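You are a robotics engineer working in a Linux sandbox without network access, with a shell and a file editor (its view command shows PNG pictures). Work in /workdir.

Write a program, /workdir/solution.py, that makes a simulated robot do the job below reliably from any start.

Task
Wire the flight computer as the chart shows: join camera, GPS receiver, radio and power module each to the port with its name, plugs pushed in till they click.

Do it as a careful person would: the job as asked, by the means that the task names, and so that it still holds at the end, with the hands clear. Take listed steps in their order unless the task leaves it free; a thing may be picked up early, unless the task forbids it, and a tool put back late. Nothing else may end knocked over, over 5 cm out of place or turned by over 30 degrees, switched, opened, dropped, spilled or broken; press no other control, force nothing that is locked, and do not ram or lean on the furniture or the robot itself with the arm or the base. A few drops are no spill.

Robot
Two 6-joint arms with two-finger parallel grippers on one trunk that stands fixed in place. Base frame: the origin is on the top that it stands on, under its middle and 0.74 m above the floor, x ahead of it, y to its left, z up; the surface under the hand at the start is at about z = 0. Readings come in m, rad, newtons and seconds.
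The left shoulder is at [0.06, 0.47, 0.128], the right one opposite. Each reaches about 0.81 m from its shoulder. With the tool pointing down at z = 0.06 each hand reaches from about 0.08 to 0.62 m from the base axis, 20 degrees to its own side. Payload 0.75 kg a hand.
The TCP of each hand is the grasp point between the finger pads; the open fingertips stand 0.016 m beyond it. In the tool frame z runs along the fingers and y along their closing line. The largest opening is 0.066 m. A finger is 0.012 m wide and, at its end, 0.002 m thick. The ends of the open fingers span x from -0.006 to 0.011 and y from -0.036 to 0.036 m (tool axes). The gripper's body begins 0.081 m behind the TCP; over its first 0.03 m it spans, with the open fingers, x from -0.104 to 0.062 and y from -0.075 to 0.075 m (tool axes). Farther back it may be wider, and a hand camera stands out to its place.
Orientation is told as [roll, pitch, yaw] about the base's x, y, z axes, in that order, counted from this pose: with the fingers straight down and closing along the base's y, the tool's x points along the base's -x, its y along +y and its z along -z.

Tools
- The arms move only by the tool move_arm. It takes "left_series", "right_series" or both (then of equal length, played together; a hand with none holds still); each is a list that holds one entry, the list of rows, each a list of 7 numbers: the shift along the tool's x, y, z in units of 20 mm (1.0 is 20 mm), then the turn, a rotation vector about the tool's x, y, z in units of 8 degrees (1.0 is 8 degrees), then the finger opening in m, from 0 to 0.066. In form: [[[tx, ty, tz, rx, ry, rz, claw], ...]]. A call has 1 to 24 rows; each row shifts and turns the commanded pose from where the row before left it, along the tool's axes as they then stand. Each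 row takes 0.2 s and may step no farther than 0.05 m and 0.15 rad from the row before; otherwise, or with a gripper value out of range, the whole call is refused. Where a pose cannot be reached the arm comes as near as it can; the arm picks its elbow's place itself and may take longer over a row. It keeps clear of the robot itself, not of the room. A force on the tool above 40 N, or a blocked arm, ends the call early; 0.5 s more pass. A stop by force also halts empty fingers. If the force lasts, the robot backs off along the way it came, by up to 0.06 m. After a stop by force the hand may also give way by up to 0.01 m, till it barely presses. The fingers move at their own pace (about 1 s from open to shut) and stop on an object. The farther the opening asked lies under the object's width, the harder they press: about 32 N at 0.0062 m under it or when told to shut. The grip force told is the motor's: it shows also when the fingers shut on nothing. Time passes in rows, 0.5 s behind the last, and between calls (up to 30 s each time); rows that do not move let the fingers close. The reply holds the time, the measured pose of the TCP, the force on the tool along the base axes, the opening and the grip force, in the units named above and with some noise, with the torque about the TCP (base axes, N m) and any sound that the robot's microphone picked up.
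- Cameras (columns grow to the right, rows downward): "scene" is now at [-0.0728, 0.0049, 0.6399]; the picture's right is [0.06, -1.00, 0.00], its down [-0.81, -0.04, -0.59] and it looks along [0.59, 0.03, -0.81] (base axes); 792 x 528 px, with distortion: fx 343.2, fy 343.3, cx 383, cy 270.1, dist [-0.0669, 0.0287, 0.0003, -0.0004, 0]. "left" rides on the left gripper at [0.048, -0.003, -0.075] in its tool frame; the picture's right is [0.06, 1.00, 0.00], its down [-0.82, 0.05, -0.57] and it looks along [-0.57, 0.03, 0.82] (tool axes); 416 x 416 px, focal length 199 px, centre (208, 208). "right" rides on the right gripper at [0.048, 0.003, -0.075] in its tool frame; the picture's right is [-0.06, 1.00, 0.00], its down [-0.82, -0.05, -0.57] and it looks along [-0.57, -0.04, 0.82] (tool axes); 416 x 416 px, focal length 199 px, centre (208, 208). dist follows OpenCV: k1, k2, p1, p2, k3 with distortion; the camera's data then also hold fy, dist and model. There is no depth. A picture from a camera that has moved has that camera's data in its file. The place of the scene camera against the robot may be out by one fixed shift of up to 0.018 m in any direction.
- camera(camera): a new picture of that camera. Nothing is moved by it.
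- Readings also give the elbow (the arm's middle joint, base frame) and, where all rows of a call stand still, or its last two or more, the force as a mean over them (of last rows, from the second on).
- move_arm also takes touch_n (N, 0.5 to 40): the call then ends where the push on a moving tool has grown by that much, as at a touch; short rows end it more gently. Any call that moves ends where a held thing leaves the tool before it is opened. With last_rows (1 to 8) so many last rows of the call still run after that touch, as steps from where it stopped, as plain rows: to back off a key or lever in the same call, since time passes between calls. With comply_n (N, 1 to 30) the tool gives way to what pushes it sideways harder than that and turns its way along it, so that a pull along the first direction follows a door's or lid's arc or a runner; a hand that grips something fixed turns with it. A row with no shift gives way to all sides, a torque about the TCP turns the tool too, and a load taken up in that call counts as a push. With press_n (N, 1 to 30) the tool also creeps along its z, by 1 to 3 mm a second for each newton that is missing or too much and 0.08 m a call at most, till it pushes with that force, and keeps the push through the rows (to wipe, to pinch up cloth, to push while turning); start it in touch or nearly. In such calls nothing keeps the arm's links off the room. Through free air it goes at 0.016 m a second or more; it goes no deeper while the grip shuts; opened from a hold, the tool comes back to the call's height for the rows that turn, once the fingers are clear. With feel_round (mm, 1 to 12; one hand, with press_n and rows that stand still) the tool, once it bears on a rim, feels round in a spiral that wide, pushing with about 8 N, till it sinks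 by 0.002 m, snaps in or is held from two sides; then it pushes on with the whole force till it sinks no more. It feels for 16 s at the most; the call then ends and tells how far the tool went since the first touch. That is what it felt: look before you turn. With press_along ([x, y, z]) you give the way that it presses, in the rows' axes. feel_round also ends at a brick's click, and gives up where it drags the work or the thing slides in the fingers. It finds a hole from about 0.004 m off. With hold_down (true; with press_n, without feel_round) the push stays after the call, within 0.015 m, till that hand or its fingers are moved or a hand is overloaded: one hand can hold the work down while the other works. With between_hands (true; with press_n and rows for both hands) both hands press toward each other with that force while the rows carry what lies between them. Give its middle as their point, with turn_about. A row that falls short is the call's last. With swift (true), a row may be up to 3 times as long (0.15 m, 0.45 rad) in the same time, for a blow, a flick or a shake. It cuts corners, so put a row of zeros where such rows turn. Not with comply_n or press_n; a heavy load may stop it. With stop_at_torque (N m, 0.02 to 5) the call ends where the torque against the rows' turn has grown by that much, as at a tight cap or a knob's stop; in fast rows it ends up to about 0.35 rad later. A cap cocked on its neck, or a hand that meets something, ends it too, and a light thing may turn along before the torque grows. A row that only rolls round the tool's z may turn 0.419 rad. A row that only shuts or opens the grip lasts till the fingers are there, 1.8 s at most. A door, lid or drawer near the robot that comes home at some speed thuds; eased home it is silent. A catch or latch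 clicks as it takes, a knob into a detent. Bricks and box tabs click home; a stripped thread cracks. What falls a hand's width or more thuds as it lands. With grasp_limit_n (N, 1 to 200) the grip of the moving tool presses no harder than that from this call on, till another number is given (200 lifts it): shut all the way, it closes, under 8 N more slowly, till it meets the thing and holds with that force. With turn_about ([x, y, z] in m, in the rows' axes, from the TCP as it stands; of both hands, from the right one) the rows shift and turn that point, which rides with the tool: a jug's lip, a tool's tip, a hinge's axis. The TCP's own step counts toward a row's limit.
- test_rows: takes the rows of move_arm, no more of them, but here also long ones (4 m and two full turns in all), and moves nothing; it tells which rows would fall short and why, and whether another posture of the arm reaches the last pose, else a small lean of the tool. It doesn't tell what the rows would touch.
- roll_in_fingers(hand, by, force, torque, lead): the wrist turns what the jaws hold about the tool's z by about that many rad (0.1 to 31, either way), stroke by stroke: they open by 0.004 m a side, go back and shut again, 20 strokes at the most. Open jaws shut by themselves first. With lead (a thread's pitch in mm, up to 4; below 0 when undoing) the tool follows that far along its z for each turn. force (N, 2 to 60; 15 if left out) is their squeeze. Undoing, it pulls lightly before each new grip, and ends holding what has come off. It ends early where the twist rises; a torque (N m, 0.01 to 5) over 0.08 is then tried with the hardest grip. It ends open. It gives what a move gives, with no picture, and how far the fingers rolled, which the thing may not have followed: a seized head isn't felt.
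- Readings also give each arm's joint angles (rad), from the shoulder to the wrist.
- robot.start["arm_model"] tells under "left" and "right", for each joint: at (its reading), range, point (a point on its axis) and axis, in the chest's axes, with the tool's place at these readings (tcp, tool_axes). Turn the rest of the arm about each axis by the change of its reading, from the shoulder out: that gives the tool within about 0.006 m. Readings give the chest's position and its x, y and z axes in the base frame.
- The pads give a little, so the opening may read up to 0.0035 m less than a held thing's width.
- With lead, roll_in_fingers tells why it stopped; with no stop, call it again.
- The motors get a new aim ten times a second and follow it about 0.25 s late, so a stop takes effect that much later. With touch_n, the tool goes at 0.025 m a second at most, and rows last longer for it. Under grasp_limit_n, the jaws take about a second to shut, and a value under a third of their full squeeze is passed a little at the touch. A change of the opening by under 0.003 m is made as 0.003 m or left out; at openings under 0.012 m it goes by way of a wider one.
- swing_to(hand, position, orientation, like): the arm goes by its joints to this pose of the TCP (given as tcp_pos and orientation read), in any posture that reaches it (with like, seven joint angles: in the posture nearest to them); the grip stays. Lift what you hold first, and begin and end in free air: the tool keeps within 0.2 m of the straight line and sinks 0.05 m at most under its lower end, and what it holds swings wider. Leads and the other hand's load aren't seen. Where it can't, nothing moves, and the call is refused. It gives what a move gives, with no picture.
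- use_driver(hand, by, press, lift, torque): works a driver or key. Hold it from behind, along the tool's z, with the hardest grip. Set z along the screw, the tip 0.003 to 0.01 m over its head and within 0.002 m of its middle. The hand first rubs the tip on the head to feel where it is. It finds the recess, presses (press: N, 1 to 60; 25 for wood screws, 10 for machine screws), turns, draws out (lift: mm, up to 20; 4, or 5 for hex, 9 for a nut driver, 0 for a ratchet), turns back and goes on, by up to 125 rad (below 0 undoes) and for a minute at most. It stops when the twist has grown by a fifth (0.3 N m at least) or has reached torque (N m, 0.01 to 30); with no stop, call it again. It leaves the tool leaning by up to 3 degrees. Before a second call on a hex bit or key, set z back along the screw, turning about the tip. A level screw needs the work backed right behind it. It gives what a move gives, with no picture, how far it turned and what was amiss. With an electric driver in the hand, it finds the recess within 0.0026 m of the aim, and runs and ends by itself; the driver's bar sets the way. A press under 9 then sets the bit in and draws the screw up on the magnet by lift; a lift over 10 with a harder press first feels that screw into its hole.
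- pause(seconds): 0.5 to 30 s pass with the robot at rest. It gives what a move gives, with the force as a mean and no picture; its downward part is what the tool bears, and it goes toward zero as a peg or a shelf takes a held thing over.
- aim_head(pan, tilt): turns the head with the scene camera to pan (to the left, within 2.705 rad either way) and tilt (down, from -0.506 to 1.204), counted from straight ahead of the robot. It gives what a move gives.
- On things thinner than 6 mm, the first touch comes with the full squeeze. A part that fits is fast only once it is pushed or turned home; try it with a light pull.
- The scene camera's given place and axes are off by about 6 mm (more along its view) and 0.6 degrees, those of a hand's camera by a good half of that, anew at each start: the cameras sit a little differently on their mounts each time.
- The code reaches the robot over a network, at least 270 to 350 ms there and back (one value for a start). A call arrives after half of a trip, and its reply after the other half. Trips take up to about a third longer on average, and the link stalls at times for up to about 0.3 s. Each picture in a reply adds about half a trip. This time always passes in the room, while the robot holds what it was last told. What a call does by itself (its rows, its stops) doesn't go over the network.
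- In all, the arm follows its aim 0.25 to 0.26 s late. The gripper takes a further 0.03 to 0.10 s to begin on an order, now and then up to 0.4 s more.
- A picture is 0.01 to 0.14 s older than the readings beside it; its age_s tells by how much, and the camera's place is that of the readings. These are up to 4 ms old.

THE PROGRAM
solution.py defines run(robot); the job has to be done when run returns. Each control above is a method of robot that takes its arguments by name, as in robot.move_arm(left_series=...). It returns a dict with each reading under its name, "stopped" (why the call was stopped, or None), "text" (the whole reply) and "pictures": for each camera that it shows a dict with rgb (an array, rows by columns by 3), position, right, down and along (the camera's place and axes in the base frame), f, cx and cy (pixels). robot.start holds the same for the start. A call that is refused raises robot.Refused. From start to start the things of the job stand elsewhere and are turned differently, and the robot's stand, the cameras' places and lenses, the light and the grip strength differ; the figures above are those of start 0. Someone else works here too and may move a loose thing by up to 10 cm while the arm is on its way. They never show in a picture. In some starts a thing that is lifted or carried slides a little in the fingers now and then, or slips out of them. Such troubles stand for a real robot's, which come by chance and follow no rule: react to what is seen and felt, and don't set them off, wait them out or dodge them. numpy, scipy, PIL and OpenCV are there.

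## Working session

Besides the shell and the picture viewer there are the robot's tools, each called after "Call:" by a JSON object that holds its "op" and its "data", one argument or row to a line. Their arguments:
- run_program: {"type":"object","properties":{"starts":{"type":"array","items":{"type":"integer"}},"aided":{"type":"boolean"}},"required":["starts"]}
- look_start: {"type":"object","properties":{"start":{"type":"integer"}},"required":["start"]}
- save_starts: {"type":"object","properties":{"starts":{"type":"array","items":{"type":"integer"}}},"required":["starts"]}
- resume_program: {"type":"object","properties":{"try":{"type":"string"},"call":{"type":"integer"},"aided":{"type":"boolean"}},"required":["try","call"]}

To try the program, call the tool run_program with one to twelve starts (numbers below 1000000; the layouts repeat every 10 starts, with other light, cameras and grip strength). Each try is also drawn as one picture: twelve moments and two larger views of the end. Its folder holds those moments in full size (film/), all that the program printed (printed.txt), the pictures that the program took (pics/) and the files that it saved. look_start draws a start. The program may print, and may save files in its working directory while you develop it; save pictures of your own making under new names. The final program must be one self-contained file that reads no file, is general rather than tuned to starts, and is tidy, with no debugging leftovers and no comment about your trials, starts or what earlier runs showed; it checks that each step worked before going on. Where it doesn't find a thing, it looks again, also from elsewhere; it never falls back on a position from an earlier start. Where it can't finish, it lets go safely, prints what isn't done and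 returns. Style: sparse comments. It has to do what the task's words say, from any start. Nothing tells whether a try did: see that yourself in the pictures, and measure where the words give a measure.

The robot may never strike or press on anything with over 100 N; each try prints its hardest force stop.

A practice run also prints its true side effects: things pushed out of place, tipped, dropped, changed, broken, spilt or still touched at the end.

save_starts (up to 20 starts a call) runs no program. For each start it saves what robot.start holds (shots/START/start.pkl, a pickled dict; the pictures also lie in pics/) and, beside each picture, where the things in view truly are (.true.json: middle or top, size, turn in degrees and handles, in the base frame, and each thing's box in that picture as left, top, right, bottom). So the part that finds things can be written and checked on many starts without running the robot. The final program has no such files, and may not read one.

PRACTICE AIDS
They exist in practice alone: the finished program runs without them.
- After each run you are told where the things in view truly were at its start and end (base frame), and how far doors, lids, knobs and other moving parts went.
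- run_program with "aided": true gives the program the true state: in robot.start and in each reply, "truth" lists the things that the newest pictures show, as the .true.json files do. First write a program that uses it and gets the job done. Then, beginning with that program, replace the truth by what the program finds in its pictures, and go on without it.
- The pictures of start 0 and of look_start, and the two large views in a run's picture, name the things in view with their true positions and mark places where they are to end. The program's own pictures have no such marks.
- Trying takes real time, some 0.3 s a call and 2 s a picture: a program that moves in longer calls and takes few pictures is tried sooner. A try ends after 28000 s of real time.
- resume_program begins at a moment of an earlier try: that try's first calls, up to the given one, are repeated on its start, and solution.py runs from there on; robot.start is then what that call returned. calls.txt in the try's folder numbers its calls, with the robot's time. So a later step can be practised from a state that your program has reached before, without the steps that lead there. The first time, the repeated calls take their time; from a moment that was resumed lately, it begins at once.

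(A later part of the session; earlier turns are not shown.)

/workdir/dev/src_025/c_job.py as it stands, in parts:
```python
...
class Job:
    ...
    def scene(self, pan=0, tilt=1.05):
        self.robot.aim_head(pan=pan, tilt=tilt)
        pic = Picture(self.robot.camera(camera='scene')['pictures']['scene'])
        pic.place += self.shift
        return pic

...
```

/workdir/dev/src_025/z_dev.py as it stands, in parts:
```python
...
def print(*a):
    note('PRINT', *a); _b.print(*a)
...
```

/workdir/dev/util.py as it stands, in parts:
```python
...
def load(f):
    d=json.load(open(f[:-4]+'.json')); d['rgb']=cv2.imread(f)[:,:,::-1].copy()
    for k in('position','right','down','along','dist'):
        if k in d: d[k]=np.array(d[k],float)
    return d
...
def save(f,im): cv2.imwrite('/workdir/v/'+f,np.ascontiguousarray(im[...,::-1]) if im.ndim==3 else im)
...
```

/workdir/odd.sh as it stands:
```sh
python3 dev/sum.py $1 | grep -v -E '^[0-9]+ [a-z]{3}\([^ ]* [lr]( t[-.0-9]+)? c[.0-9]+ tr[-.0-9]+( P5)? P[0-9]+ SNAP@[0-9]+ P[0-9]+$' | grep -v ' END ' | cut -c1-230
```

Call:
{"op": "run_program", "data": {
  "starts": [1072,1027,1016,1039,1044,1001,1005,1074,1078,1010,1041,1064]
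}}

```text
start 1072: the program ran to its end; ended at 829 s after 588 calls; force stops 0; side effects: none; picture: runs/032_start1072/film.png
truly, at the start (base frame, m): black lead middle [0.177, 0.145, 0.003]; black plug middle [0.303, 0.181, 0.006], turned -104.0 degrees; black plug middle [0.271, 0.055, 0.006], turned -104.0 degrees; white lead middle [0.149, 0.281, 0.003]; white plug middle [0.237, 0.378, 0.006], turned -72.0 degrees; white plug middle [0.277, 0.254, 0.006], turned -72.0 degrees; white lead middle [0.176, -0.146, 0.003]; white plug middle [0.233, -0.028, 0.006], turned -57.0 degrees; white plug middle [0.306, -0.136, 0.006], turned -56.0 degrees; red lead middle [0.116, -0.148, 0.005]; red plug middle [0.222, -0.074, 0.006], turned -84.0 degrees; red plug middle [0.236, -0.201, 0.006], turned -86.0 degrees; wiring chart middle [0.594, -0.054, 0.133], turned -94.0 degrees; parts bin middle [0.47, 0.46, 0.03], turned -90.0 degrees; parts bin middle [0.47, -0.36, 0.03], turned -90.0 degrees
truly, at the end (base frame, m): black lead middle [0.247, 0.202, 0.014]; black plug middle [0.343, 0.329, 0.03], turned -88.0 degrees; black plug middle [0.343, 0.073, 0.03], turned -92.0 degrees; white lead middle [0.231, 0.167, 0.014]; white plug middle [0.343, 0.221, 0.029], turned -91.0 degrees; white plug middle [0.343, 0.116, 0.03], turned -90.0 degrees; white lead middle [0.231, -0.067, 0.013]; white plug middle [0.343, -0.016, 0.03], turned -90.0 degrees; white plug middle [0.343, -0.12, 0.029], turned -90.0 degrees; red lead middle [0.247, -0.1, 0.018]; red plug middle [0.344, 0.028, 0.03], turned -90.0 degrees; red plug middle [0.344, -0.23, 0.03], turned -91.0 degrees; parts bin middle [0.47, 0.46, 0.03], turned -90.0 degrees; parts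 bin middle [0.47, -0.36, 0.03], turned -90.0 degrees; parts bin middle [0.47, -0.51, 0.03], turned -90.0 degrees; parts bin middle [0.47, 0.61, 0.03], turned -90.0 degrees
the red plug did not click into the POWER port of the computer

start 1027: the program ran to its end; ended at 751 s after 540 calls; force stops 1, the hardest at 41 N; side effects: none; picture: runs/032_start1027/film.png
truly, at the start (base frame, m): black lead middle [0.145, 0.026, 0.004]; black plug middle [0.222, 0.128, 0.006], turned -71.0 degrees; black plug middle [0.282, -0.001, 0.006], turned -76.0 degrees; white lead middle [0.121, 0.154, 0.003]; white plug middle [0.245, 0.193, 0.006], turned -103.0 degrees; white plug middle [0.217, 0.062, 0.006], turned -101.0 degrees; white lead middle [0.191, -0.22, 0.003]; white plug middle [0.295, -0.141, 0.006], turned -83.0 degrees; white plug middle [0.311, -0.27, 0.006], turned -82.0 degrees; red lead middle [0.14, -0.289, 0.004]; red plug middle [0.231, -0.196, 0.006], turned -72.0 degrees; red plug middle [0.266, -0.313, 0.006], turned -73.0 degrees; wiring chart middle [0.596, 0.02, 0.133], turned -87.0 degrees; parts bin middle [0.47, -0.46, 0.03], turned -90.0 degrees; parts bin middle [0.47, 0.36, 0.03], turned -90.0 degrees; parts bin middle [0.47, -0.61, 0.03], turned -90.0 degrees
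truly, at the end (base frame, m): black lead middle [0.248, 0.101, 0.015]; black plug middle [0.343, 0.23, 0.03], turned -90.0 degrees; black plug middle [0.343, -0.028, 0.03], turned -90.0 degrees; white lead middle [0.231, 0.064, 0.013]; white plug middle [0.343, 0.12, 0.03], turned -91.0 degrees; white plug middle [0.343, 0.016, 0.03], turned -90.0 degrees; white lead middle [0.231, -0.173, 0.013]; white plug middle [0.343, -0.116, 0.03], turned -90.0 degrees; white plug middle [0.343, -0.22, 0.029], turned -90.0 degrees; red lead middle [0.246, -0.2, 0.017]; red plug middle [0.343, -0.072, 0.029], turned -89.0 degrees; red plug middle [0.343, -0.33, 0.029], turned -90.0 degrees; parts bin middle [0.47, -0.46, 0.03], turned -90.0 degrees; parts bin middle [0.47, 0.36, 0.03], turned -90.0 degrees; parts bin middle [0.47, 0.51, 0.03], turned -90.0 degrees; parts bin middle [0.47, -0.61, 0.03], turned -90.0 degrees
the right arm was stopped: stopped in row 1 (right hand): the force on the tool passed its limit at 41 N (the readings are from after the stop); the commanded pose is now the measured one

start 1016: the program ran to its end; ended at 814 s after 590 calls; force stops 0; side effects: none; picture: runs/032_start1016/film.png
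truly, at the start (base frame, m): black lead middle [0.188, 0.235, 0.003]; black plug middle [0.314, 0.27, 0.006], turned -104.0 degrees; black plug middle [0.282, 0.144, 0.006], turned -104.0 degrees; white lead middle [0.095, 0.246, 0.003]; white plug middle [0.223, 0.272, 0.006], turned -108.0 degrees; white plug middle [0.181, 0.149, 0.006], turned -109.0 degrees; white lead middle [0.141, -0.011, 0.003]; white plug middle [0.27, 0.012, 0.006], turned -110.0 degrees; white plug middle [0.226, -0.11, 0.006], turned -110.0 degrees; red lead middle [0.162, -0.167, 0.003]; red plug middle [0.293, -0.159, 0.006], turned -116.0 degrees; red plug middle [0.235, -0.276, 0.006], turned -117.0 degrees; wiring chart middle [0.609, 0.06, 0.133], turned -88.0 degrees; parts bin middle [0.47, -0.36, 0.03], turned -90.0 degrees; parts bin middle [0.47, 0.46, 0.03], turned -90.0 degrees
truly, at the end (base frame, m): black lead middle [0.248, 0.202, 0.016]; black plug middle [0.344, 0.33, 0.03], turned -90.0 degrees; black plug middle [0.343, 0.072, 0.031], turned -90.0 degrees; white lead middle [0.23, 0.17, 0.014]; white plug middle [0.342, 0.221, 0.029], turned -94.0 degrees; white plug middle [0.343, 0.116, 0.031], turned -90.0 degrees; white lead middle [0.231, -0.067, 0.014]; white plug middle [0.343, -0.016, 0.03], turned -90.0 degrees; white plug middle [0.343, -0.12, 0.03], turned -90.0 degrees; red lead middle [0.247, -0.1, 0.02]; red plug middle [0.344, 0.028, 0.03], turned -90.0 degrees; red plug middle [0.344, -0.23, 0.031], turned -90.0 degrees; parts bin middle [0.47, -0.36, 0.03], turned -90.0 degrees; parts bin middle [0.47, 0.46, 0.03], turned -90.0 degrees; parts bin middle [0.47, -0.51, 0.03], turned -90.0 degrees; parts bin middle [0.47, 0.61, 0.03], turned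 -90.0 degrees
the right arm was stopped: stopped in row 1 (right hand): the held thing left the tool; the commanded pose is now the measured one
the black plug has slid too far in the fingers

start 1039: the program ran to its end; ended at 776 s after 563 calls; force stops 0; side effects: none; picture: runs/032_start1039/film.png
truly, at the start (base frame, m): black lead middle [0.183, 0.161, 0.003]; black plug middle [0.295, 0.228, 0.006], turned -89.0 degrees; black plug middle [0.297, 0.098, 0.006], turned -89.0 degrees; white lead middle [0.088, 0.245, 0.003]; white plug middle [0.215, 0.276, 0.006], turned -106.0 degrees; white plug middle [0.178, 0.151, 0.006], turned -105.0 degrees; white lead middle [0.169, -0.08, 0.003]; white plug middle [0.281, -0.012, 0.006], turned -89.0 degrees; white plug middle [0.284, -0.142, 0.006], turned -89.0 degrees; red lead middle [0.139, -0.256, 0.003]; red plug middle [0.247, -0.181, 0.006], turned -85.0 degrees; red plug middle [0.258, -0.311, 0.006], turned -85.0 degrees; wiring chart middle [0.587, 0.048, 0.133], turned -94.0 degrees; parts bin middle [0.47, 0.46, 0.03], turned -90.0 degrees; parts bin middle [0.47, -0.36, 0.03], turned -90.0 degrees
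truly, at the end (base frame, m): black lead middle [0.246, 0.199, 0.018]; black plug middle [0.343, 0.329, 0.031], turned -86.0 degrees; black plug middle [0.343, 0.072, 0.03], turned -90.0 degrees; white lead middle [0.231, 0.164, 0.015]; white plug middle [0.343, 0.22, 0.03], turned -90.0 degrees; white plug middle [0.343, 0.116, 0.03], turned -90.0 degrees; white lead middle [0.231, -0.07, 0.013]; white plug middle [0.343, -0.016, 0.03], turned -90.0 degrees; white plug middle [0.343, -0.12, 0.03], turned -90.0 degrees; red lead middle [0.246, -0.1, 0.018]; red plug middle [0.343, 0.028, 0.029], turned -90.0 degrees; red plug middle [0.343, -0.23, 0.03], turned -90.0 degrees; parts bin middle [0.47, -0.36, 0.03], turned -90.0 degrees; parts bin middle [0.47, 0.46, 0.03], turned -90.0 degrees; parts bin middle [0.47, -0.51, 0.03], turned -90.0 degrees; parts bin middle [0.47, 0.61, 0.03], turned -90.0 degrees

start 1044: the program ran to its end; ended at 775 s after 606 calls; force stops 0; side effects: none; picture: runs/032_start1044/film.png
truly, at the start (base frame, m): black lead middle [0.131, 0.017, 0.004]; black plug middle [0.203, 0.127, 0.006], turned -65.0 degrees; black plug middle [0.263, 0.006, 0.006], turned -63.0 degrees; white lead middle [0.084, 0.128, 0.003]; white plug middle [0.203, 0.18, 0.006], turned -95.0 degrees; white plug middle [0.192, 0.05, 0.006], turned -95.0 degrees; white lead middle [0.072, -0.151, 0.004]; white plug middle [0.188, -0.112, 0.006], turned -102.0 degrees; white plug middle [0.181, -0.218, 0.006], turned -97.0 degrees; red lead middle [0.136, -0.225, 0.003]; red plug middle [0.253, -0.166, 0.006], turned -93.0 degrees; red plug middle [0.246, -0.296, 0.006], turned -93.0 degrees; wiring chart middle [0.538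, -0.115, 0.133], turned -91.0 degrees; parts bin middle [0.42, -0.46, 0.03], turned -90.0 degrees; parts bin middle [0.42, 0.36, 0.03], turned -90.0 degrees; parts bin middle [0.42, -0.61, 0.03], turned -90.0 degrees
truly, at the end (base frame, m): black lead middle [0.198, 0.101, 0.016]; black plug middle [0.293, 0.23, 0.031], turned -90.0 degrees; black plug middle [0.293, -0.028, 0.03], turned -91.0 degrees; white lead middle [0.181, 0.066, 0.015]; white plug middle [0.293, 0.12, 0.03], turned -90.0 degrees; white plug middle [0.293, 0.016, 0.03], turned -90.0 degrees; white lead middle [0.181, -0.169, 0.013]; white plug middle [0.293, -0.116, 0.03], turned -90.0 degrees; white plug middle [0.293, -0.22, 0.029], turned -90.0 degrees; red lead middle [0.197, -0.201, 0.014]; red plug middle [0.293, -0.072, 0.029], turned -89.0 degrees; red plug middle [0.293, -0.33, 0.03], turned -89.0 degrees; parts bin middle [0.42, -0.46, 0.03], turned -90.0 degrees; parts bin middle [0.42, 0.36, 0.03], turned -90.0 degrees; parts bin middle [0.42, 0.51, 0.03], turned -90.0 degrees; parts bin middle [0.42, -0.61, 0.03], turned -90.0 degrees
the right arm was stopped: stopped in row 1 (right hand): the held thing left the tool; the commanded pose is now the measured one

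start 1001: the program ran to its end; ended at 799 s after 579 calls; force stops 0; side effects: none; picture: runs/032_start1001/film.png
truly, at the start (base frame, m): black lead middle [0.127, 0.145, 0.003]; black plug middle [0.234, 0.22, 0.006], turned -85.0 degrees; black plug middle [0.245, 0.09, 0.006], turned -82.0 degrees; white lead middle [0.041, 0.134, 0.004]; white plug middle [0.097, 0.251, 0.006], turned -53.0 degrees; white plug middle [0.168, 0.15, 0.006], turned -55.0 degrees; white lead middle [0.127, -0.032, 0.003]; white plug middle [0.24, 0.034, 0.006], turned -90.0 degrees; white plug middle [0.241, -0.096, 0.006], turned -90.0 degrees; red lead middle [0.05, -0.172, 0.003]; red plug middle [0.129, -0.067, 0.006], turned -67.0 degrees; red plug middle [0.179, -0.187, 0.006], turned -67.0 degrees; wiring chart middle [0.546, 0.014, 0.133], turned -89.0 degrees; parts bin middle [0.42, -0.36, 0.03], turned -90.0 degrees; parts bin middle [0.42, 0.46, 0.03], turned -90.0 degrees
truly, at the end (base frame, m): black lead middle [0.198, 0.201, 0.014]; black plug middle [0.293, 0.33, 0.03], turned -89.0 degrees; black plug middle [0.293, 0.072, 0.03], turned -90.0 degrees; white lead middle [0.181, 0.167, 0.014]; white plug middle [0.293, 0.22, 0.03], turned -91.0 degrees; white plug middle [0.293, 0.116, 0.029], turned -90.0 degrees; white lead middle [0.181, -0.074, 0.013]; white plug middle [0.293, -0.016, 0.03], turned -90.0 degrees; white plug middle [0.293, -0.12, 0.03], turned -90.0 degrees; red lead middle [0.196, -0.101, 0.018]; red plug middle [0.293, 0.027, 0.029], turned -89.0 degrees; red plug middle [0.294, -0.23, 0.03], turned -90.0 degrees; parts bin middle [0.42, 0.46, 0.03], turned -90.0 degrees; parts bin middle [0.42,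 -0.36, 0.03], turned -90.0 degrees; parts bin middle [0.42, -0.51, 0.03], turned -90.0 degrees; parts bin middle [0.42, 0.61, 0.03], turned -90.0 degrees

start 1005: the program ran to its end; ended at 844 s after 622 calls; force stops 0; side effects: none; picture: runs/032_start1005/film.png
truly, at the start (base frame, m): black lead middle [0.238, 0.011, 0.003]; black plug middle [0.356, 0.066, 0.006], turned -95.0 degrees; black plug middle [0.345, -0.064, 0.006], turned -95.0 degrees; white lead middle [0.113, 0.088, 0.003]; white plug middle [0.22, 0.162, 0.006], turned -85.0 degrees; white plug middle [0.231, 0.033, 0.006], turned -86.0 degrees; white lead middle [0.194, -0.171, 0.003]; white plug middle [0.309, -0.11, 0.006], turned -92.0 degrees; white plug middle [0.305, -0.241, 0.006], turned -92.0 degrees; red lead middle [0.231, -0.305, 0.004]; red plug middle [0.304, -0.193, 0.006], turned -63.0 degrees; red plug middle [0.364, -0.326, 0.006], turned -70.0 degrees; wiring chart middle [0.64, -0.075, 0.133], turned -90.0 degrees; parts bin middle [0.52, -0.51, 0.03], turned -90.0 degrees; parts bin middle [0.52, 0.31, 0.03], turned -90.0 degrees
truly, at the end (base frame, m): black lead middle [0.297, 0.05, 0.016]; black plug middle [0.393, 0.179, 0.031], turned -89.0 degrees; black plug middle [0.393, -0.078, 0.03], turned -90.0 degrees; white lead middle [0.281, 0.014, 0.013]; white plug middle [0.393, 0.07, 0.029], turned -90.0 degrees; white plug middle [0.393, -0.034, 0.03], turned -90.0 degrees; white lead middle [0.281, -0.216, 0.014]; white plug middle [0.393, -0.166, 0.03], turned -90.0 degrees; white plug middle [0.393, -0.27, 0.03], turned -90.0 degrees; red lead middle [0.296, -0.25, 0.02]; red plug middle [0.394, -0.122, 0.03], turned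 -89.0 degrees; red plug middle [0.393, -0.38, 0.03], turned -91.0 degrees; parts bin middle [0.52, 0.46, 0.03], turned -90.0 degrees; parts bin middle [0.52, -0.51, 0.03], turned -90.0 degrees; parts bin middle [0.52, 0.31, 0.03], turned -90.0 degrees; parts bin middle [0.52, -0.66, 0.03], turned -90.0 degrees

start 1074: the program ran to its end; ended at 826 s after 595 calls; force stops 0; side effects: none; picture: runs/032_start1074/film.png
truly, at the start (base frame, m): black lead middle [0.131, 0.017, 0.004]; black plug middle [0.203, 0.127, 0.006], turned -65.0 degrees; black plug middle [0.263, 0.006, 0.006], turned -63.0 degrees; white lead middle [0.084, 0.128, 0.003]; white plug middle [0.203, 0.18, 0.006], turned -95.0 degrees; white plug middle [0.192, 0.05, 0.006], turned -95.0 degrees; white lead middle [0.072, -0.151, 0.004]; white plug middle [0.188, -0.112, 0.006], turned -102.0 degrees; white plug middle [0.181, -0.218, 0.006], turned -97.0 degrees; red lead middle [0.136, -0.225, 0.003]; red plug middle [0.253, -0.166, 0.006], turned -93.0 degrees; red plug middle [0.246, -0.296, 0.006], turned -93.0 degrees; parts bin middle [0.42, -0.46, 0.03], turned -90.0 degrees; wiring chart middle [0.538, -0.115, 0.133], turned -91.0 degrees; parts bin middle [0.42, -0.61, 0.03], turned -90.0 degrees; parts bin middle [0.42, 0.36, 0.03], turned -90.0 degrees
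truly, at the end (base frame, m): black lead middle [0.197, 0.101, 0.019]; black plug middle [0.293, 0.23, 0.03], turned -90.0 degrees; black plug middle [0.293, -0.028, 0.03], turned -90.0 degrees; white lead middle [0.181, 0.066, 0.014]; white plug middle [0.293, 0.12, 0.03], turned -90.0 degrees; white plug middle [0.293, 0.016, 0.03], turned -90.0 degrees; white lead middle [0.181, -0.167, 0.013]; white plug middle [0.293, -0.116, 0.029], turned -90.0 degrees; white plug middle [0.293, -0.22, 0.03], turned -90.0 degrees; red lead middle [0.197, -0.201, 0.013]; red plug middle [0.293, -0.072, 0.029], turned -90.0 degrees; red plug middle [0.293, -0.33, 0.029], turned -90.0 degrees; parts bin middle [0.42, -0.46, 0.03], turned -90.0 degrees; parts bin middle [0.42, 0.36, 0.03], turned -90.0 degrees; parts bin middle [0.42, 0.51, 0.03], turned -90.0 degrees; parts bin middle [0.42, -0.61, 0.03], turned -90.0 degrees
the left arm was stopped: stopped in row 3 (left hand): the held thing left the tool; the commanded pose is now the measured one
the left arm was stopped: stopped in row 4 (left hand): the held thing left the tool; the commanded pose is now the measured one

start 1078: the program ran to its end; ended at 715 s after 500 calls; force stops 0; side effects: none; picture: runs/032_start1078/film.png
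truly, at the start (base frame, m): black lead middle [0.224, 0.124, 0.003]; black plug middle [0.342, 0.179, 0.006], turned -95.0 degrees; black plug middle [0.331, 0.05, 0.006], turned -95.0 degrees; white lead middle [0.217, 0.176, 0.003]; white plug middle [0.338, 0.225, 0.006], turned -98.0 degrees; white plug middle [0.321, 0.096, 0.006], turned -98.0 degrees; white lead middle [0.225, -0.067, 0.003]; white plug middle [0.355, -0.062, 0.006], turned -118.0 degrees; white plug middle [0.294, -0.177, 0.006], turned -118.0 degrees; red lead middle [0.224, -0.249, 0.003]; red plug middle [0.354, -0.263, 0.006], turned -126.0 degrees; red plug middle [0.279, -0.368, 0.006], turned -126.0 degrees; wiring chart middle [0.639, -0.002, 0.133], turned -86.0 degrees; parts bin middle [0.52, -0.41, 0.03], turned -90.0 degrees; parts bin middle [0.52, 0.41, 0.03], turned -90.0 degrees
truly, at the end (base frame, m): black lead middle [0.296, 0.148, 0.017]; black plug middle [0.393, 0.278, 0.03], turned -86.0 degrees; black plug middle [0.393, 0.022, 0.03], turned -90.0 degrees; white lead middle [0.281, 0.123, 0.015]; white plug middle [0.393, 0.17, 0.029], turned -90.0 degrees; white plug middle [0.393, 0.066, 0.031], turned -90.0 degrees; white lead middle [0.281, -0.123, 0.013]; white plug middle [0.393, -0.066, 0.029], turned -90.0 degrees; white plug middle [0.393, -0.171, 0.03], turned -89.0 degrees; red lead middle [0.296, -0.151, 0.018]; red plug middle [0.393, -0.022, 0.029], turned -89.0 degrees; red plug middle [0.394, -0.28, 0.03], turned -90.0 degrees; parts bin middle [0.52, 0.41, 0.03], turned -90.0 degrees; parts bin middle [0.52, -0.41, 0.03], turned -90.0 degrees; parts bin middle [0.52, 0.56, 0.03], turned -90.0 degrees; parts bin middle [0.52, -0.56, 0.03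], turned -90.0 degrees

start 1010: the program ran to its end; ended at 684 s after 502 calls; force stops 0; side effects: none; picture: runs/032_start1010/film.png
truly, at the start (base frame, m): black lead middle [0.191, 0.035, 0.003]; black plug middle [0.315, 0.079, 0.006], turned -101.0 degrees; black plug middle [0.291, -0.049, 0.006], turned -101.0 degrees; white lead middle [0.156, 0.192, 0.003]; white plug middle [0.286, 0.189, 0.006], turned -121.0 degrees; white plug middle [0.218, 0.078, 0.006], turned -121.0 degrees; white lead middle [0.148, -0.039, 0.004]; white plug middle [0.267, 0.017, 0.006], turned -95.0 degrees; white plug middle [0.255, -0.113, 0.006], turned -95.0 degrees; red lead middle [0.132, -0.22, 0.003]; red plug middle [0.249, -0.161, 0.006], turned -93.0 degrees; red plug middle [0.243, -0.291, 0.006], turned -93.0 degrees; wiring chart middle [0.587, -0.077, 0.133], turned -88.0 degrees; parts bin middle [0.47, -0.46, 0.03], turned -90.0 degrees; parts bin middle [0.47, 0.36, 0.03], turned -90.0 degrees
truly, at the end (base frame, m): black lead middle [0.247, 0.102, 0.017]; black plug middle [0.343, 0.23, 0.03], turned -90.0 degrees; black plug middle [0.343, -0.028, 0.03], turned -91.0 degrees; white lead middle [0.231, 0.07, 0.014]; white plug middle [0.343, 0.12, 0.029], turned -90.0 degrees; white plug middle [0.343, 0.016, 0.03], turned -90.0 degrees; white lead middle [0.231, -0.168, 0.013]; white plug middle [0.343, -0.116, 0.029], turned -90.0 degrees; white plug middle [0.343, -0.22, 0.029], turned -90.0 degrees; red lead middle [0.247, -0.2, 0.015]; red plug middle [0.344, -0.072, 0.029], turned -91.0 degrees; red plug middle [0.343, -0.33, 0.03], turned -90.0 degrees; parts bin middle [0.47, -0.46, 0.03], turned -90.0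 degrees; parts bin middle [0.47, 0.36, 0.03], turned -90.0 degrees; parts bin middle [0.47, 0.51, 0.03], turned -90.0 degrees; parts bin middle [0.47, -0.61, 0.03], turned -90.0 degrees

start 1041: the program ran to its end; ended at 752 s after 541 calls; force stops 0; side effects: none; picture: runs/032_start1041/film.png
truly, at the start (base frame, m): black lead middle [0.127, 0.145, 0.003]; black plug middle [0.234, 0.22, 0.006], turned -85.0 degrees; black plug middle [0.245, 0.09, 0.006], turned -82.0 degrees; white lead middle [0.041, 0.134, 0.004]; white plug middle [0.097, 0.251, 0.006], turned -53.0 degrees; white plug middle [0.168, 0.15, 0.006], turned -55.0 degrees; white lead middle [0.127, -0.032, 0.003]; white plug middle [0.24, 0.034, 0.006], turned -90.0 degrees; white plug middle [0.241, -0.096, 0.006], turned -90.0 degrees; red lead middle [0.05, -0.171, 0.003]; red plug middle [0.129, -0.067, 0.006], turned -67.0 degrees; red plug middle [0.179, -0.187, 0.006], turned -67.0 degrees; wiring chart middle [0.546, 0.014, 0.133], turned -89.0 degrees; parts bin middle [0.42, 0.46, 0.03], turned -90.0 degrees; parts bin middle [0.42, -0.36, 0.03], turned -90.0 degrees; parts bin middle [0.42, 0.61, 0.03], turned -90.0 degrees
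truly, at the end (base frame, m): black lead middle [0.197, 0.203, 0.014]; black plug middle [0.293, 0.33, 0.03], turned -90.0 degrees; black plug middle [0.293, 0.073, 0.03], turned -92.0 degrees; white lead middle [0.18, 0.169, 0.015]; white plug middle [0.292, 0.221, 0.03], turned -92.0 degrees; white plug middle [0.293, 0.116, 0.029], turned -90.0 degrees; white lead middle [0.181, -0.064, 0.014]; white plug middle [0.293, -0.016, 0.03], turned -90.0 degrees; white plug middle [0.293, -0.12, 0.03], turned -91.0 degrees; red lead middle [0.197, -0.1, 0.019]; red plug middle [0.294, 0.028, 0.03], turned -90.0 degrees; red plug middle [0.294, -0.23, 0.03], turned -90.0 degrees; parts bin middle [0.42, 0.46, 0.03], turned -90.0 degrees; parts bin middle [0.42, -0.36, 0.03], turned -90.0 degrees; parts bin middle [0.42, -0.51, 0.03], turned -90.0 degrees; parts bin middle [0.42, 0.61, 0.03], turned -90.0 degrees

start 1064: the program ran to its end; ended at 694 s after 523 calls; force stops 0; side effects: none; picture: runs/032_start1064/film.png
truly, at the start (base frame, m): black lead middle [0.131, 0.017, 0.004]; black plug middle [0.203, 0.127, 0.006], turned -65.0 degrees; black plug middle [0.263, 0.006, 0.006], turned -63.0 degrees; white lead middle [0.084, 0.128, 0.003]; white plug middle [0.203, 0.18, 0.006], turned -95.0 degrees; white plug middle [0.192, 0.05, 0.006], turned -95.0 degrees; white lead middle [0.072, -0.151, 0.004]; white plug middle [0.188, -0.112, 0.006], turned -102.0 degrees; white plug middle [0.181, -0.218, 0.006], turned -97.0 degrees; red lead middle [0.136, -0.225, 0.003]; red plug middle [0.253, -0.166, 0.006], turned -93.0 degrees; red plug middle [0.246, -0.296, 0.006], turned -93.0 degrees; parts bin middle [0.42, -0.46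, 0.03], turned -90.0 degrees; wiring chart middle [0.538, -0.115, 0.133], turned -91.0 degrees; parts bin middle [0.42, 0.36, 0.03], turned -90.0 degrees; parts bin middle [0.42, -0.61, 0.03], turned -90.0 degrees
truly, at the end (base frame, m): black lead middle [0.196, 0.102, 0.02]; black plug middle [0.293, 0.23, 0.031], turned -89.0 degrees; black plug middle [0.293, -0.028, 0.03], turned -91.0 degrees; white lead middle [0.181, 0.072, 0.014]; white plug middle [0.293, 0.12, 0.03], turned -90.0 degrees; white plug middle [0.293, 0.016, 0.03], turned -90.0 degrees; white lead middle [0.181, -0.167, 0.013]; white plug middle [0.293, -0.116, 0.029], turned -90.0 degrees; white plug middle [0.293, -0.22, 0.03], turned -90.0 degrees; red lead middle [0.197, -0.201, 0.014]; red plug middle [0.293, -0.072, 0.029], turned -90.0 degrees; red plug middle [0.294, -0.33, 0.03], turned -90.0 degrees; parts bin middle [0.42, -0.46, 0.03], turned -90.0 degrees; parts bin middle [0.42, 0.36, 0.03], turned -90.0 degrees; parts bin middle [0.42, 0.51, 0.03], turned -90.0 degrees; parts bin middle [0.42, -0.61, 0.03], turned -90.0 degrees
```

```bash
cd /workdir && ls runs | tail -14 && sh odd.sh 028
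```

```text
026_start35
027_start42
032_start1001
032_start1005
032_start1010
032_start1016
032_start1027
032_start1039
032_start1041
032_start1044
032_start1064
032_start1072
032_start1074
032_start1078
```

```bash
cd /workdir && sh odd.sh 032; cat dev/sum.py | head -60; cat src/z_dev.py
```

```text
== 032_start1001
18 red(130,-62,24)>comp.POW r t-0.25 RELAY c1.12 LAY[195.0 -55.0 7.0]
234 bla(234,230,6)>came.CAM l c0.19 tr-0.2 P5 P5 tr-0.2 P11 SNAP@330 P14
== 032_start1005
18 red(296,-194,24)>comp.POW r RELAY c1.84 LAY[180.0 -70.0 7.0]
126 bla(338,-62,0)>comp.CAM r RELAY c1.34 LAY[345.0 20.0 7.0]
339 whi(300,-244,6)>radi.RAD r c0.26 tr3.5 P11 P14 SNAP@409 P17
== 032_start1010
== 032_start1016
265 whi(231,-124,-18)>radi.RAD r c0.64 STOP@290( the held thing left the too) !290 the right arm was stopped: stopped in row 1 (right hand): th
294 bla(288,138,-24)>comp.CAM l c0.66 !315 the black plug has slid too far in the fingers LAY[300.0 275.0 7.0]
== 032_start1027
191 whi(244,187,18)>GPS.GPS l RELAY c0.83 LAY[225.0 260.0 7.0]
345 red(255,-318,18)>powe.POW r c0.26 STOP@359( the force on the tool passe) !359 the right arm was stopped: stopped in row 1 (right hand): th
== 032_start1039
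144 whi(224,280,30)>GPS.GPS l RELAY c0.89 LAY[300.0 275.0 7.0]
== 032_start1041
18 red(134,-56,24)>comp.POW r t-0.25 RELAY c1.07 LAY[195.0 -55.0 7.0]
== 032_start1044
143 bla(267,2,24)>comp.CAM r c0.97 STOP@171( the held thing left the too) !171 the right arm was stopped: stopped in row 1 (right hand): th
443 whi(208,178,12)>GPS.GPS l RELAY c0.76 LAY[225.0 80.0 7.0]
== 032_start1064
376 bla(208,124,30)>came.CAM l RELAY c0.77 LAY[225.0 230.0 7.0]
== 032_start1072
442 red(240,-54,42)>comp.POW l c0.33 tr1.1 P17 STOP@509( the arm was blocked; the co) P20 !509 the red plug did not click into the POWER port of the comput LAY[300.0 -70.0 7.0]
== 032_start1074
18 whi(190,-116,-12)>comp.RAD r c0.99 tr3.2 P11 P14 SNAP@91 P17
402 bla(208,127,36)>came.CAM l RELAY c0.78 LAY[225.0 230.0 7.0] STOP@421( the held thing left the too) !421 the left arm was stopped: stopped in row 3 (left hand): the 
425 bla(216,126,30)>came.CAM l RELAY c0.77 LAY[255.0 230.0 7.0]
456 whi(206,178,24)>GPS.GPS l RELAY c0.78 LAY[240.0 140.0 7.0] STOP@474( the held thing left the too) !474 the left arm was stopped: stopped in row 4 (left hand): the 
== 032_start1078
import sys,re,glob
for d in sorted(glob.glob('/workdir/runs/%s_start*'%sys.argv[1])):
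    print('==',d.split('/')[-1])
    line=''
    for l in open(d+'/trace.txt'):
        w=l.split()
        if len(w)<2: continue
        k=w[1]
        if k=='costs': c=w[2].split(':')[-1] if len(w)>2 else ''
        if k=='connect':
            if line: print(line)
            m=re.match(r"(\d+) connect (\w+) \[(\S+) (\S+) \S+\] (\S+) \('(\w+).*', '(\w+)'\) (\w+) (\S+) (\S+) (\w+)",l)
            g=m.groups();line='%s %s(%.0f,%.0f,%s)>%s.%s %s%s%s%s c%s'%(g[0],g[1][:3],float(g[2]),float(g[3]),g[4],g[5][:4],g[6][:3],g[7][0],'' if g[8]=='0' else ' spin','' if g[9]=='0.35' else ' t'+g[9],'' if g[10]=='True' else ' RELAY',c)
        elif k=='lay': line+=' LAY'+l.split('lay')[1].strip()
        elif k=='changes': line+=' '+l.strip()
        elif k=='trim': line+=' tr%.1f'%float(w[4].strip(']'))
        elif k=='push': line=re.sub(r' P\d+$','',line) if w[2]!='5' else line; line+=' P'+w[2]
        elif k=='TEXT':
            if 'snap' in l: line+=' SNAP@'+w[0]
            if 'pop' in l: line+=' POP@'+w[0]
            if 'thud' in l: line+=' THUD@'+w[0]
            if 'stopped in' in l: line+=' STOP@%s(%s)'%(w[0],l.split('hand):')[-1][:28])
        elif k=='PRINT': line+=' !%s %s'%(w[0],' '.join(w[2:])[:60])
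        elif k in('CRASH','END'): line+='\n'+l.strip()
    print(re.sub(r' P\d+ (SNAP@\d+)( P\d+)',r'\2 \1',line) if 0 else line)


import builtins as _b, pickle as _pk, traceback as _tb, time as _time
_f = open('trace.txt', 'w'); _S = dict(n=0, last={}, side='left', log=[], pic=None)
np.set_printoptions(precision=1, suppress=True, linewidth=250)
def _fmt(a):
    if isinstance(a, (float, np.floating)): return '%.3g' % a
    if isinstance(a, np.ndarray): return '[' + ' '.join('%.1f' % v for v in a.ravel()) + ']'
    return str(a)
def note(*a):
    _b.print(_S['n'], *map(_fmt, a), file=_f); _f.flush(); _S['log'].append(('note', _S['n'], [x if isinstance(x, (str, float, int, np.ndarray, np.floating)) else str(x) for x in a]))
def print(*a):
    note('PRINT', *a); _b.print(*a)
def LAST():
    r = _S['last']; h = _S['side']
    return _fmt(np.array(r.get(h + '_mean force', r[h + '_wrist_force']))) + ' w%.1f' % (r[h + '_width'] * 1000)
class _Proxy:
    def __init__(s, r): s.r = r; s.start = r.start; s.Refused = r.Refused
    def __getattr__(s, name):
        def call(**k):
            _S['n'] += 1
            r = getattr(s.r, name)(**k)
            if name == 'move_arm':
                _S['last'] = r; _S['side'] = 'left' if 'left_series' in k else 'right'
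                ex = [l for l in r['text'].split('\n') if l and not l.startswith(('left', 'right', 'chest', 'head', 'time', 'stops so far'))]
                if ex: note('TEXT', ex)
            _S['log'].append((name, _S['n'], k, {a: b for a, b in r.items() if a != 'pictures'}))
            return r
        return call
_look = Hand.look
def _look2(self):
    pic = _look(self)
    _S['log'].append(('look', _S['n'], dict(side=self.side, mount=self.mount, place=pic.place, axes=pic.axes, tool=pic.tool, width=self.width, colour=self.colour, held=self.held, sites={tuple(k): v for k, v in self.sites.items()}, table=self.table)))
    return pic
Hand.look = _look2
_run = run
def run(robot):
    t = _time.process_time()
    try: _run(_Proxy(robot))
    except Exception:
        note('CRASH', _tb.format_exc()); raise
    finally:
        note('END', _S['last'].get('time_s'), 'cpu', _time.process_time() - t); _pk.dump(_S['log'], open('log.pkl', 'wb'))
```

```bash
cd /workdir && awk '$1>=340 && $1<=385' runs/032_start1027/trace.txt | cut -c1-260; echo; python3 - <<'E'
import pickle,numpy as np
np.set_printoptions(precision=1,suppress=True,linewidth=200)
L=pickle.load(open('runs/032_start1027/log.pkl','rb'))
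for e in L:
    if e[0]=='move_arm' and 345<=e[1]<=362:
        r=e[3];k=e[2]
        s='right' if 'right_series' in k else 'left'
        rows=np.array(k[s+'_series'][0])
        print(e[1],len(rows),np.array(r[s+'_tcp_pos'])*1000,np.array(r[s+'_wrist_force']),r[s+'_width'],rows[:,:3].sum(0)*20,r['stopped'])
E
```

```text
345 loose black []
345 loose white [1.11]
345 loose red [1.05, 1.01]
345 costs x:0.26 0
345 connect red [255.0 -318.5 7.0] 18 ('power module', 'POWER') right 0 0.35 True
347 locate right ('power module', 'POWER') 0.93 0.911 [-0.5 2.5 -11.3] [0.1 2.9 -1.1]
349 spot 1.1 [11.0 -4.0 0.0] 0 1 [-3.1 -1.6 4.3] [1.7 0.9 -1.9]
352 spot 1.07 [6.0 -1.0 0.0] -4.14 0.966 [-3.4 0.7 2.8] [-0.7 1.6 3.5]
355 feel -1.77 0
356 feel -1.17 1.7
357 feel -0.0708 -0.1
358 feel 3.43 7.6
359 TEXT ['stopped in row 1 (right hand): the force on the tool passed its limit at 41 N (the readings are from after the stop); the commanded pose is now the measured one']
359 PRINT the right arm was stopped: stopped in row 1 (right hand): the force on the tool passed its limit at 41 N (the readings are from after the stop); the commanded pose is now the measured one
363 loose black []
363 loose white [1.11]
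363 loose red [1.05, 1.01]
363 costs x:0.36 0
363 connect red [225.0 -198.5 7.0] 18 ('computer', 'POWER') right 0 0.35 True
365 locate right ('computer', 'POWER') 0.831 0.871 [4.4 -7.7 -9.5] [-1.4 2.6 -0.5]
367 spot 1.09 [14.0 -11.0 0.0] -6 0.99 [-2.7 0.9 3.1] [0.4 0.6 3.6]
370 spot 1.08 [4.0 1.0 0.0] -3.63 0.966 [-2.7 0.5 3.3] [-0.9 2.0 3.1]
371 feel -1.99 0
372 feel -1.79 -1.7
373 feel -0.595 -2.8
374 feel 0.205 -2.5
375 feel 3.51 4.2
376 feel 3.51 9.8
376 touch [-1.0 -1.3 1.6] [-3.5 -3.2 13.4] w25.2
380 lifted [-0.0 0.6 1.5] [-1.2 -5.3 0.2] w24.3
381 grip 0.0108 [-8.6 0.0 17.3]
385 held 0.952 7 [1.6 -0.1 -1.7] [-0.0 2.6 0.1]
385 sight 0.896 [2.8 1.4 2.3] [0.1 -0.1 -0.1] 1 0.896
385 at [-46.8 0.2 2.5]
385 front -11 22.7

346 5 [ 281.9 -342.2   88.9] [ 0.2 -0.3  1.4] 0.0657 [-45.4  76.9 122. ] None
348 3 [ 258.4 -317.8   72.3] [3.3 2.4 0.4] 0.0297 [26.3 27.6  4.7] None
350 3 [ 265.6 -320.6   33.8] [0.7 0.9 1.8] 0.0297 [ 8.4 -7.2 40.2] None
351 1 [ 264.5 -323.3   31.9] [ 1.3  0.3 -1. ] 0.0297 [ 1.9 -1.7 -0.2] None
353 2 [ 267.5 -323.2   22.1] [0.7 0.  3.1] 0.0237 [ 2.3 -1.8 12.7] None
354 1 [ 266.6 -325.7   21. ] [2.5 2.2 0.1] 0.0237 [-0.2 -0.7 -1.7] None
355 1 [ 266.7 -324.8   21. ] [-1.5 -1.8 -0.4] 0.0237 [-3.8  3.8 -1.1] None
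356 1 [ 267.1 -323.6   20.4] [1.3 1.9 1.3] 0.0237 [ 3.3 -2.9  2. ] None
357 1 [ 266.5 -324.8   19.3] [ 2.8  1.6 -0.5] 0.0237 [ 1.6 -1.2  0.8] None
358 2 [ 264.5 -327.1   15.8] [-4.5 -5.   7.2] 0.024 [0.3 1.7 3.2] None
359 1 [ 264.7 -326.7   15.8] [ 1.3 -0.5  3.7] 0.0234 [-3.6  0.9  2.7] stopped in row 1 (right hand): the force on the tool passed its limit at 41 N (the readings are from after the stop); the commanded pose is now the measured one
360 4 [ 262.4 -328.9   83.3] [ 0.8 -0.2 -3.2] 0.0237 [-24.8  -0.6 -69.9] None
361 5 [ 217.7 -420.8  193.2] [-0.3  0.4 -3. ] 0.0237 [  36.1  -84.5 -119.6] None
```

```bash
cd /workdir && awk '$1>=265 && $1<=330' runs/032_start1016/trace.txt | cut -c1-220; echo ----; awk '$1>=155 && $1<=180' runs/032_start1044/trace.txt | cut -c1-220; echo ----; awk '$1>=400 && $1<=480' runs/032_start1074/trace.txt | cut -c1-220
```

```text
265 loose black [0.94]
265 loose white [1.12, 1.12]
265 trace [50.0 50.0 4.8 1.9 50.0 50.0]
265 loose red [0.98]
265 costs x:0.64 0
265 connect white [231.0 -123.5 7.0] -18 ('radio', 'RADIO') right 0 0.35 True
267 locate right ('radio', 'RADIO') 0.923 0.965 [2.7 7.6 0.0] [-2.8 -1.8 0.9]
269 spot 1.13 [10.0 5.0 0.0] 0 1 [-4.9 1.0 4.5] [0.1 0.9 -0.5]
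273 spot 1.08 [2.0 1.0 0.0] 0.455 1 [-3.4 1.3 -0.7] [-0.7 1.0 -0.5]
276 feel -0.99 0
277 feel -0.49 1.9
278 feel 0.91 0.8
279 feel 2.91 1
280 feel 4.51 0.7
281 feel 4.71 1.3
282 feel 5.71 6.7
283 feel 5.81 10.8
283 touch [-0.1 -0.8 -0.8] [-2.4 -7.5 10.0] w30.2
287 lifted [-0.6 -0.6 1.3] [-1.9 -4.8 1.1] w29.9
288 grip 0.017 [-9.3 -0.0 18.0]
290 TEXT ['stopped in row 1 (right hand): the held thing left the tool; the commanded pose is now the measured one']
290 PRINT the right arm was stopped: stopped in row 1 (right hand): the held thing left the tool; the commanded pose is now the measured one
294 loose black [0.94]
294 loose white [1.12, 1.09]
294 trace [50.0 1.9 50.0 50.0 4.9 50.0]
294 loose red [1.05]
294 costs x:0.66 0
294 connect black [288.0 137.5 7.0] -24 ('computer', 'CAMERA') left 0 0.35 True
296 locate left ('computer', 'CAMERA') 0.792 0.965 [-0.7 -1.2 6.7] [1.3 -3.5 -1.7]
298 spot 0.938 [-2.0 5.0 0.0] 6 0.734 [4.6 -2.9 -8.8] [0.8 -1.8 -2.3]
301 spot 0.984 [-4.0 -3.0 0.0] 2.33 0.843 [-1.8 -0.9 0.6] [1.6 -2.9 -3.2]
305 feel -1.77 0
306 feel -1.07 1.9
307 feel -0.265 1.8
308 feel -0.265 10
308 touch [-0.2 1.1 5.3] [-1.5 0.1 10.5] w33.1
310 lifted [-0.0 1.0 1.5] [-1.9 1.3 1.3] w33.0
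311 grip 0.02 [-9.8 0.0 18.0]
315 held 0.938 7 [-1.9 0.0 -3.8] [0.2 -10.2 -0.3]
315 sight 0.955 [-4.5 -3.1 0.6] [-0.3 -0.0 -0.1] 1 0.955
315 at [-43.7 2.2 2.6]
315 front 2.33 9.85
315 PRINT the black plug has slid too far in the fingers
315 lay [300.0 275.0 7.0]
321 feel -6.18 0
322 feel -5.18 -0.1
323 feel -4.48 0.4
324 feel -2.78 -0.7
325 feel 1.52 -0.8
326 feel 1.52 -0.3
327 feel 2.32 -0.4
328 feel 2.92 4.9
329 feel 3.32 6.3
330 feel 3.92 6.1
----
155 feel -2.56 -0.6
156 feel -0.357 -0.2
157 feel 0.643 -0.7
158 feel 1.54 2.8
159 feel 1.54 7.8
160 feel 1.54 6.8
161 feel 1.54 9.6
161 touch [-0.4 0.1 3.6] [-0.9 3.1 12.1] w33.0
168 lifted [-0.2 0.2 1.6] [-1.6 -5.3 -1.0] w33.0
169 grip 0.0198 [-8.9 0.0 17.6]
171 TEXT ['stopped in row 1 (right hand): the held thing left the tool; the commanded pose is now the measured one']
171 PRINT the right arm was stopped: stopped in row 1 (right hand): the held thing left the tool; the commanded pose is now the measured one
176 loose black [0.96, 0.96]
176 loose white [1.13, 1.09]
176 loose red [1.05, 1.04]
176 costs x:0.98 0
176 connect red [255.0 -171.5 7.0] -6 ('computer', 'POWER') right 0 0.35 True
178 locate right ('computer', 'POWER') 0.808 0.909 [-1.1 -13.0 -7.6] [-2.1 1.4 -2.1]
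180 spot 1.12 [3.0 -12.0 0.0] 0 0.999 [-1.7 1.3 2.9] [0.5 0.2 0.7]
----
402 loose black [0.96]
402 loose white [1.13]
402 loose red []
402 costs x:0.78 0
402 connect black [208.5 127.0 7.0] 36 ('camera', 'CAMERA') left 0 0.35 False
404 spot 0.999 [5.0 10.0 0.0] -6 0.916 [0.7 1.4 -2.9] [1.1 -0.7 3.6]
408 spot 1.01 [1.0 0.0 0.0] 2.43 0.898 [-0.2 -1.8 1.4] [2.2 -0.9 -2.2]
410 feel -1.39 0
411 feel -0.486 0.3
412 feel 1.01 4.5
413 feel 1.01 8.2
414 feel 1.11 12.4
414 touch [0.1 0.8 3.9] [-2.2 5.3 12.2] w33.3
419 lifted [-0.7 0.8 2.0] [-0.7 0.4 -2.8] w32.8
420 grip 0.02 [-9.4 0.0 18.1]
420 lay [225.0 230.0 7.0]
421 TEXT ['stopped in row 3 (left hand): the held thing left the tool; the commanded pose is now the measured one']
421 PRINT the left arm was stopped: stopped in row 3 (left hand): the held thing left the tool; the commanded pose is now the measured one
425 loose black [0.99]
425 loose white [1.13]
425 loose red []
425 costs x:0.77 0
425 connect black [216.0 125.5 7.0] 30 ('camera', 'CAMERA') left 0 0.35 False
427 spot 1.01 [4.0 9.0 0.0] 0 0.89 [2.2 2.0 -4.4] [1.2 -0.4 1.2]
430 spot 1.03 [2.0 -1.0 0.0] -1.16 0.906 [-1.6 -0.3 1.2] [2.2 -0.9 1.4]
433 feel 0.278 0
434 feel 0.578 3.8
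435 feel 0.678 2.4
436 feel 0.778 8.1
436 touch [0.4 -1.9 4.2] [1.3 -6.6 5.6] w32.8
437 lifted [-0.1 -0.7 1.9] [0.2 4.4 -0.2] w33.1
438 grip 0.02 [-9.6 0.0 18.1]
438 lay [255.0 230.0 7.0]
443 feel -7.26 0
444 feel -6.86 0.7
445 feel -4.36 -0.8
446 feel -3.46 -0.8
447 feel -0.559 0.6
448 feel -0.559 -0.5
449 feel 0.241 2.6
450 feel 0.241 6.3
456 loose black [0.96]
456 loose white [1.14]
456 loose red []
456 costs x:0.78 0
456 connect white [205.5 178.0 7.0] 24 ('GPS receiver', 'GPS') left 0 0.35 False
458 spot 1.09 [8.0 13.0 0.0] 6 1 [-1.8 -2.9 1.5] [-0.0 0.6 -3.9]
461 spot 1.08 [2.0 -1.0 0.0] -2.14 1 [-1.5 0.5 -2.1] [-0.0 0.8 2.3]
462 feel -2.06 0
463 feel 0.536 -2.7
464 feel 4.14 -1.1
465 feel 5.24 -1.5
466 feel 5.24 1.5
467 feel 5.24 3.3
468 feel 5.24 6.3
468 touch [-0.1 -1.0 -0.0] [0.4 -4.8 8.6] w29.6
471 lifted [0.1 -0.7 2.5] [0.4 0.6 -0.6] w29.9
472 grip 0.0171 [-8.8 0.0 18.9]
472 lay [240.0 140.0 7.0]
474 TEXT ['stopped in row 4 (left hand): the held thing left the tool; the commanded pose is now the measured one']
474 PRINT the left arm was stopped: stopped in row 4 (left hand): the held thing left the tool; the commanded pose is now the measured one
479 loose black [0.95]
479 loose white [1.1]
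479 loose red []
479 costs x:0.11 0
479 connect white [247.5 148.0 7.0] 6 ('GPS receiver', 'GPS') left 0 0.35 True
```

```bash
cd /workdir && ls runs/032_start1010/film | head -30; ls runs/032_start1010/pics | head -20; python3 - <<'E'
from PIL import Image
im=Image.open('start0/pics/000_scene.png');print(im.size)
import glob
f=sorted(glob.glob('runs/032_start1010/pics/*scene.png'))
print(f[:3],f[-1])
im=Image.open(f[-1]);im.crop((200,0,620,330)).resize((1260,990),Image.LANCZOS).save('v/a.png')
E
```

```text
00_0s.png
01_30s.png
02_67s.png
03_105s.png
04_147s.png
05_205s.png
06_255s.png
07_349s.png
08_448s.png
09_550s.png
10_637s.png
11_684s.png
000_left.json
000_left.png
000_right.json
000_right.png
000_scene.json
000_scene.png
003_right.json
003_right.png
008_left.json
008_left.png
012_scene.json
012_scene.png
014_left.json
014_left.png
018_right.json
018_right.png
022_scene.json
022_scene.png
025_right.json
025_right.png
(792, 528)
['runs/032_start1010/pics/000_scene.png', 'runs/032_start1010/pics/012_scene.png', 'runs/032_start1010/pics/022_scene.png'] runs/032_start1010/pics/547_scene.png
```

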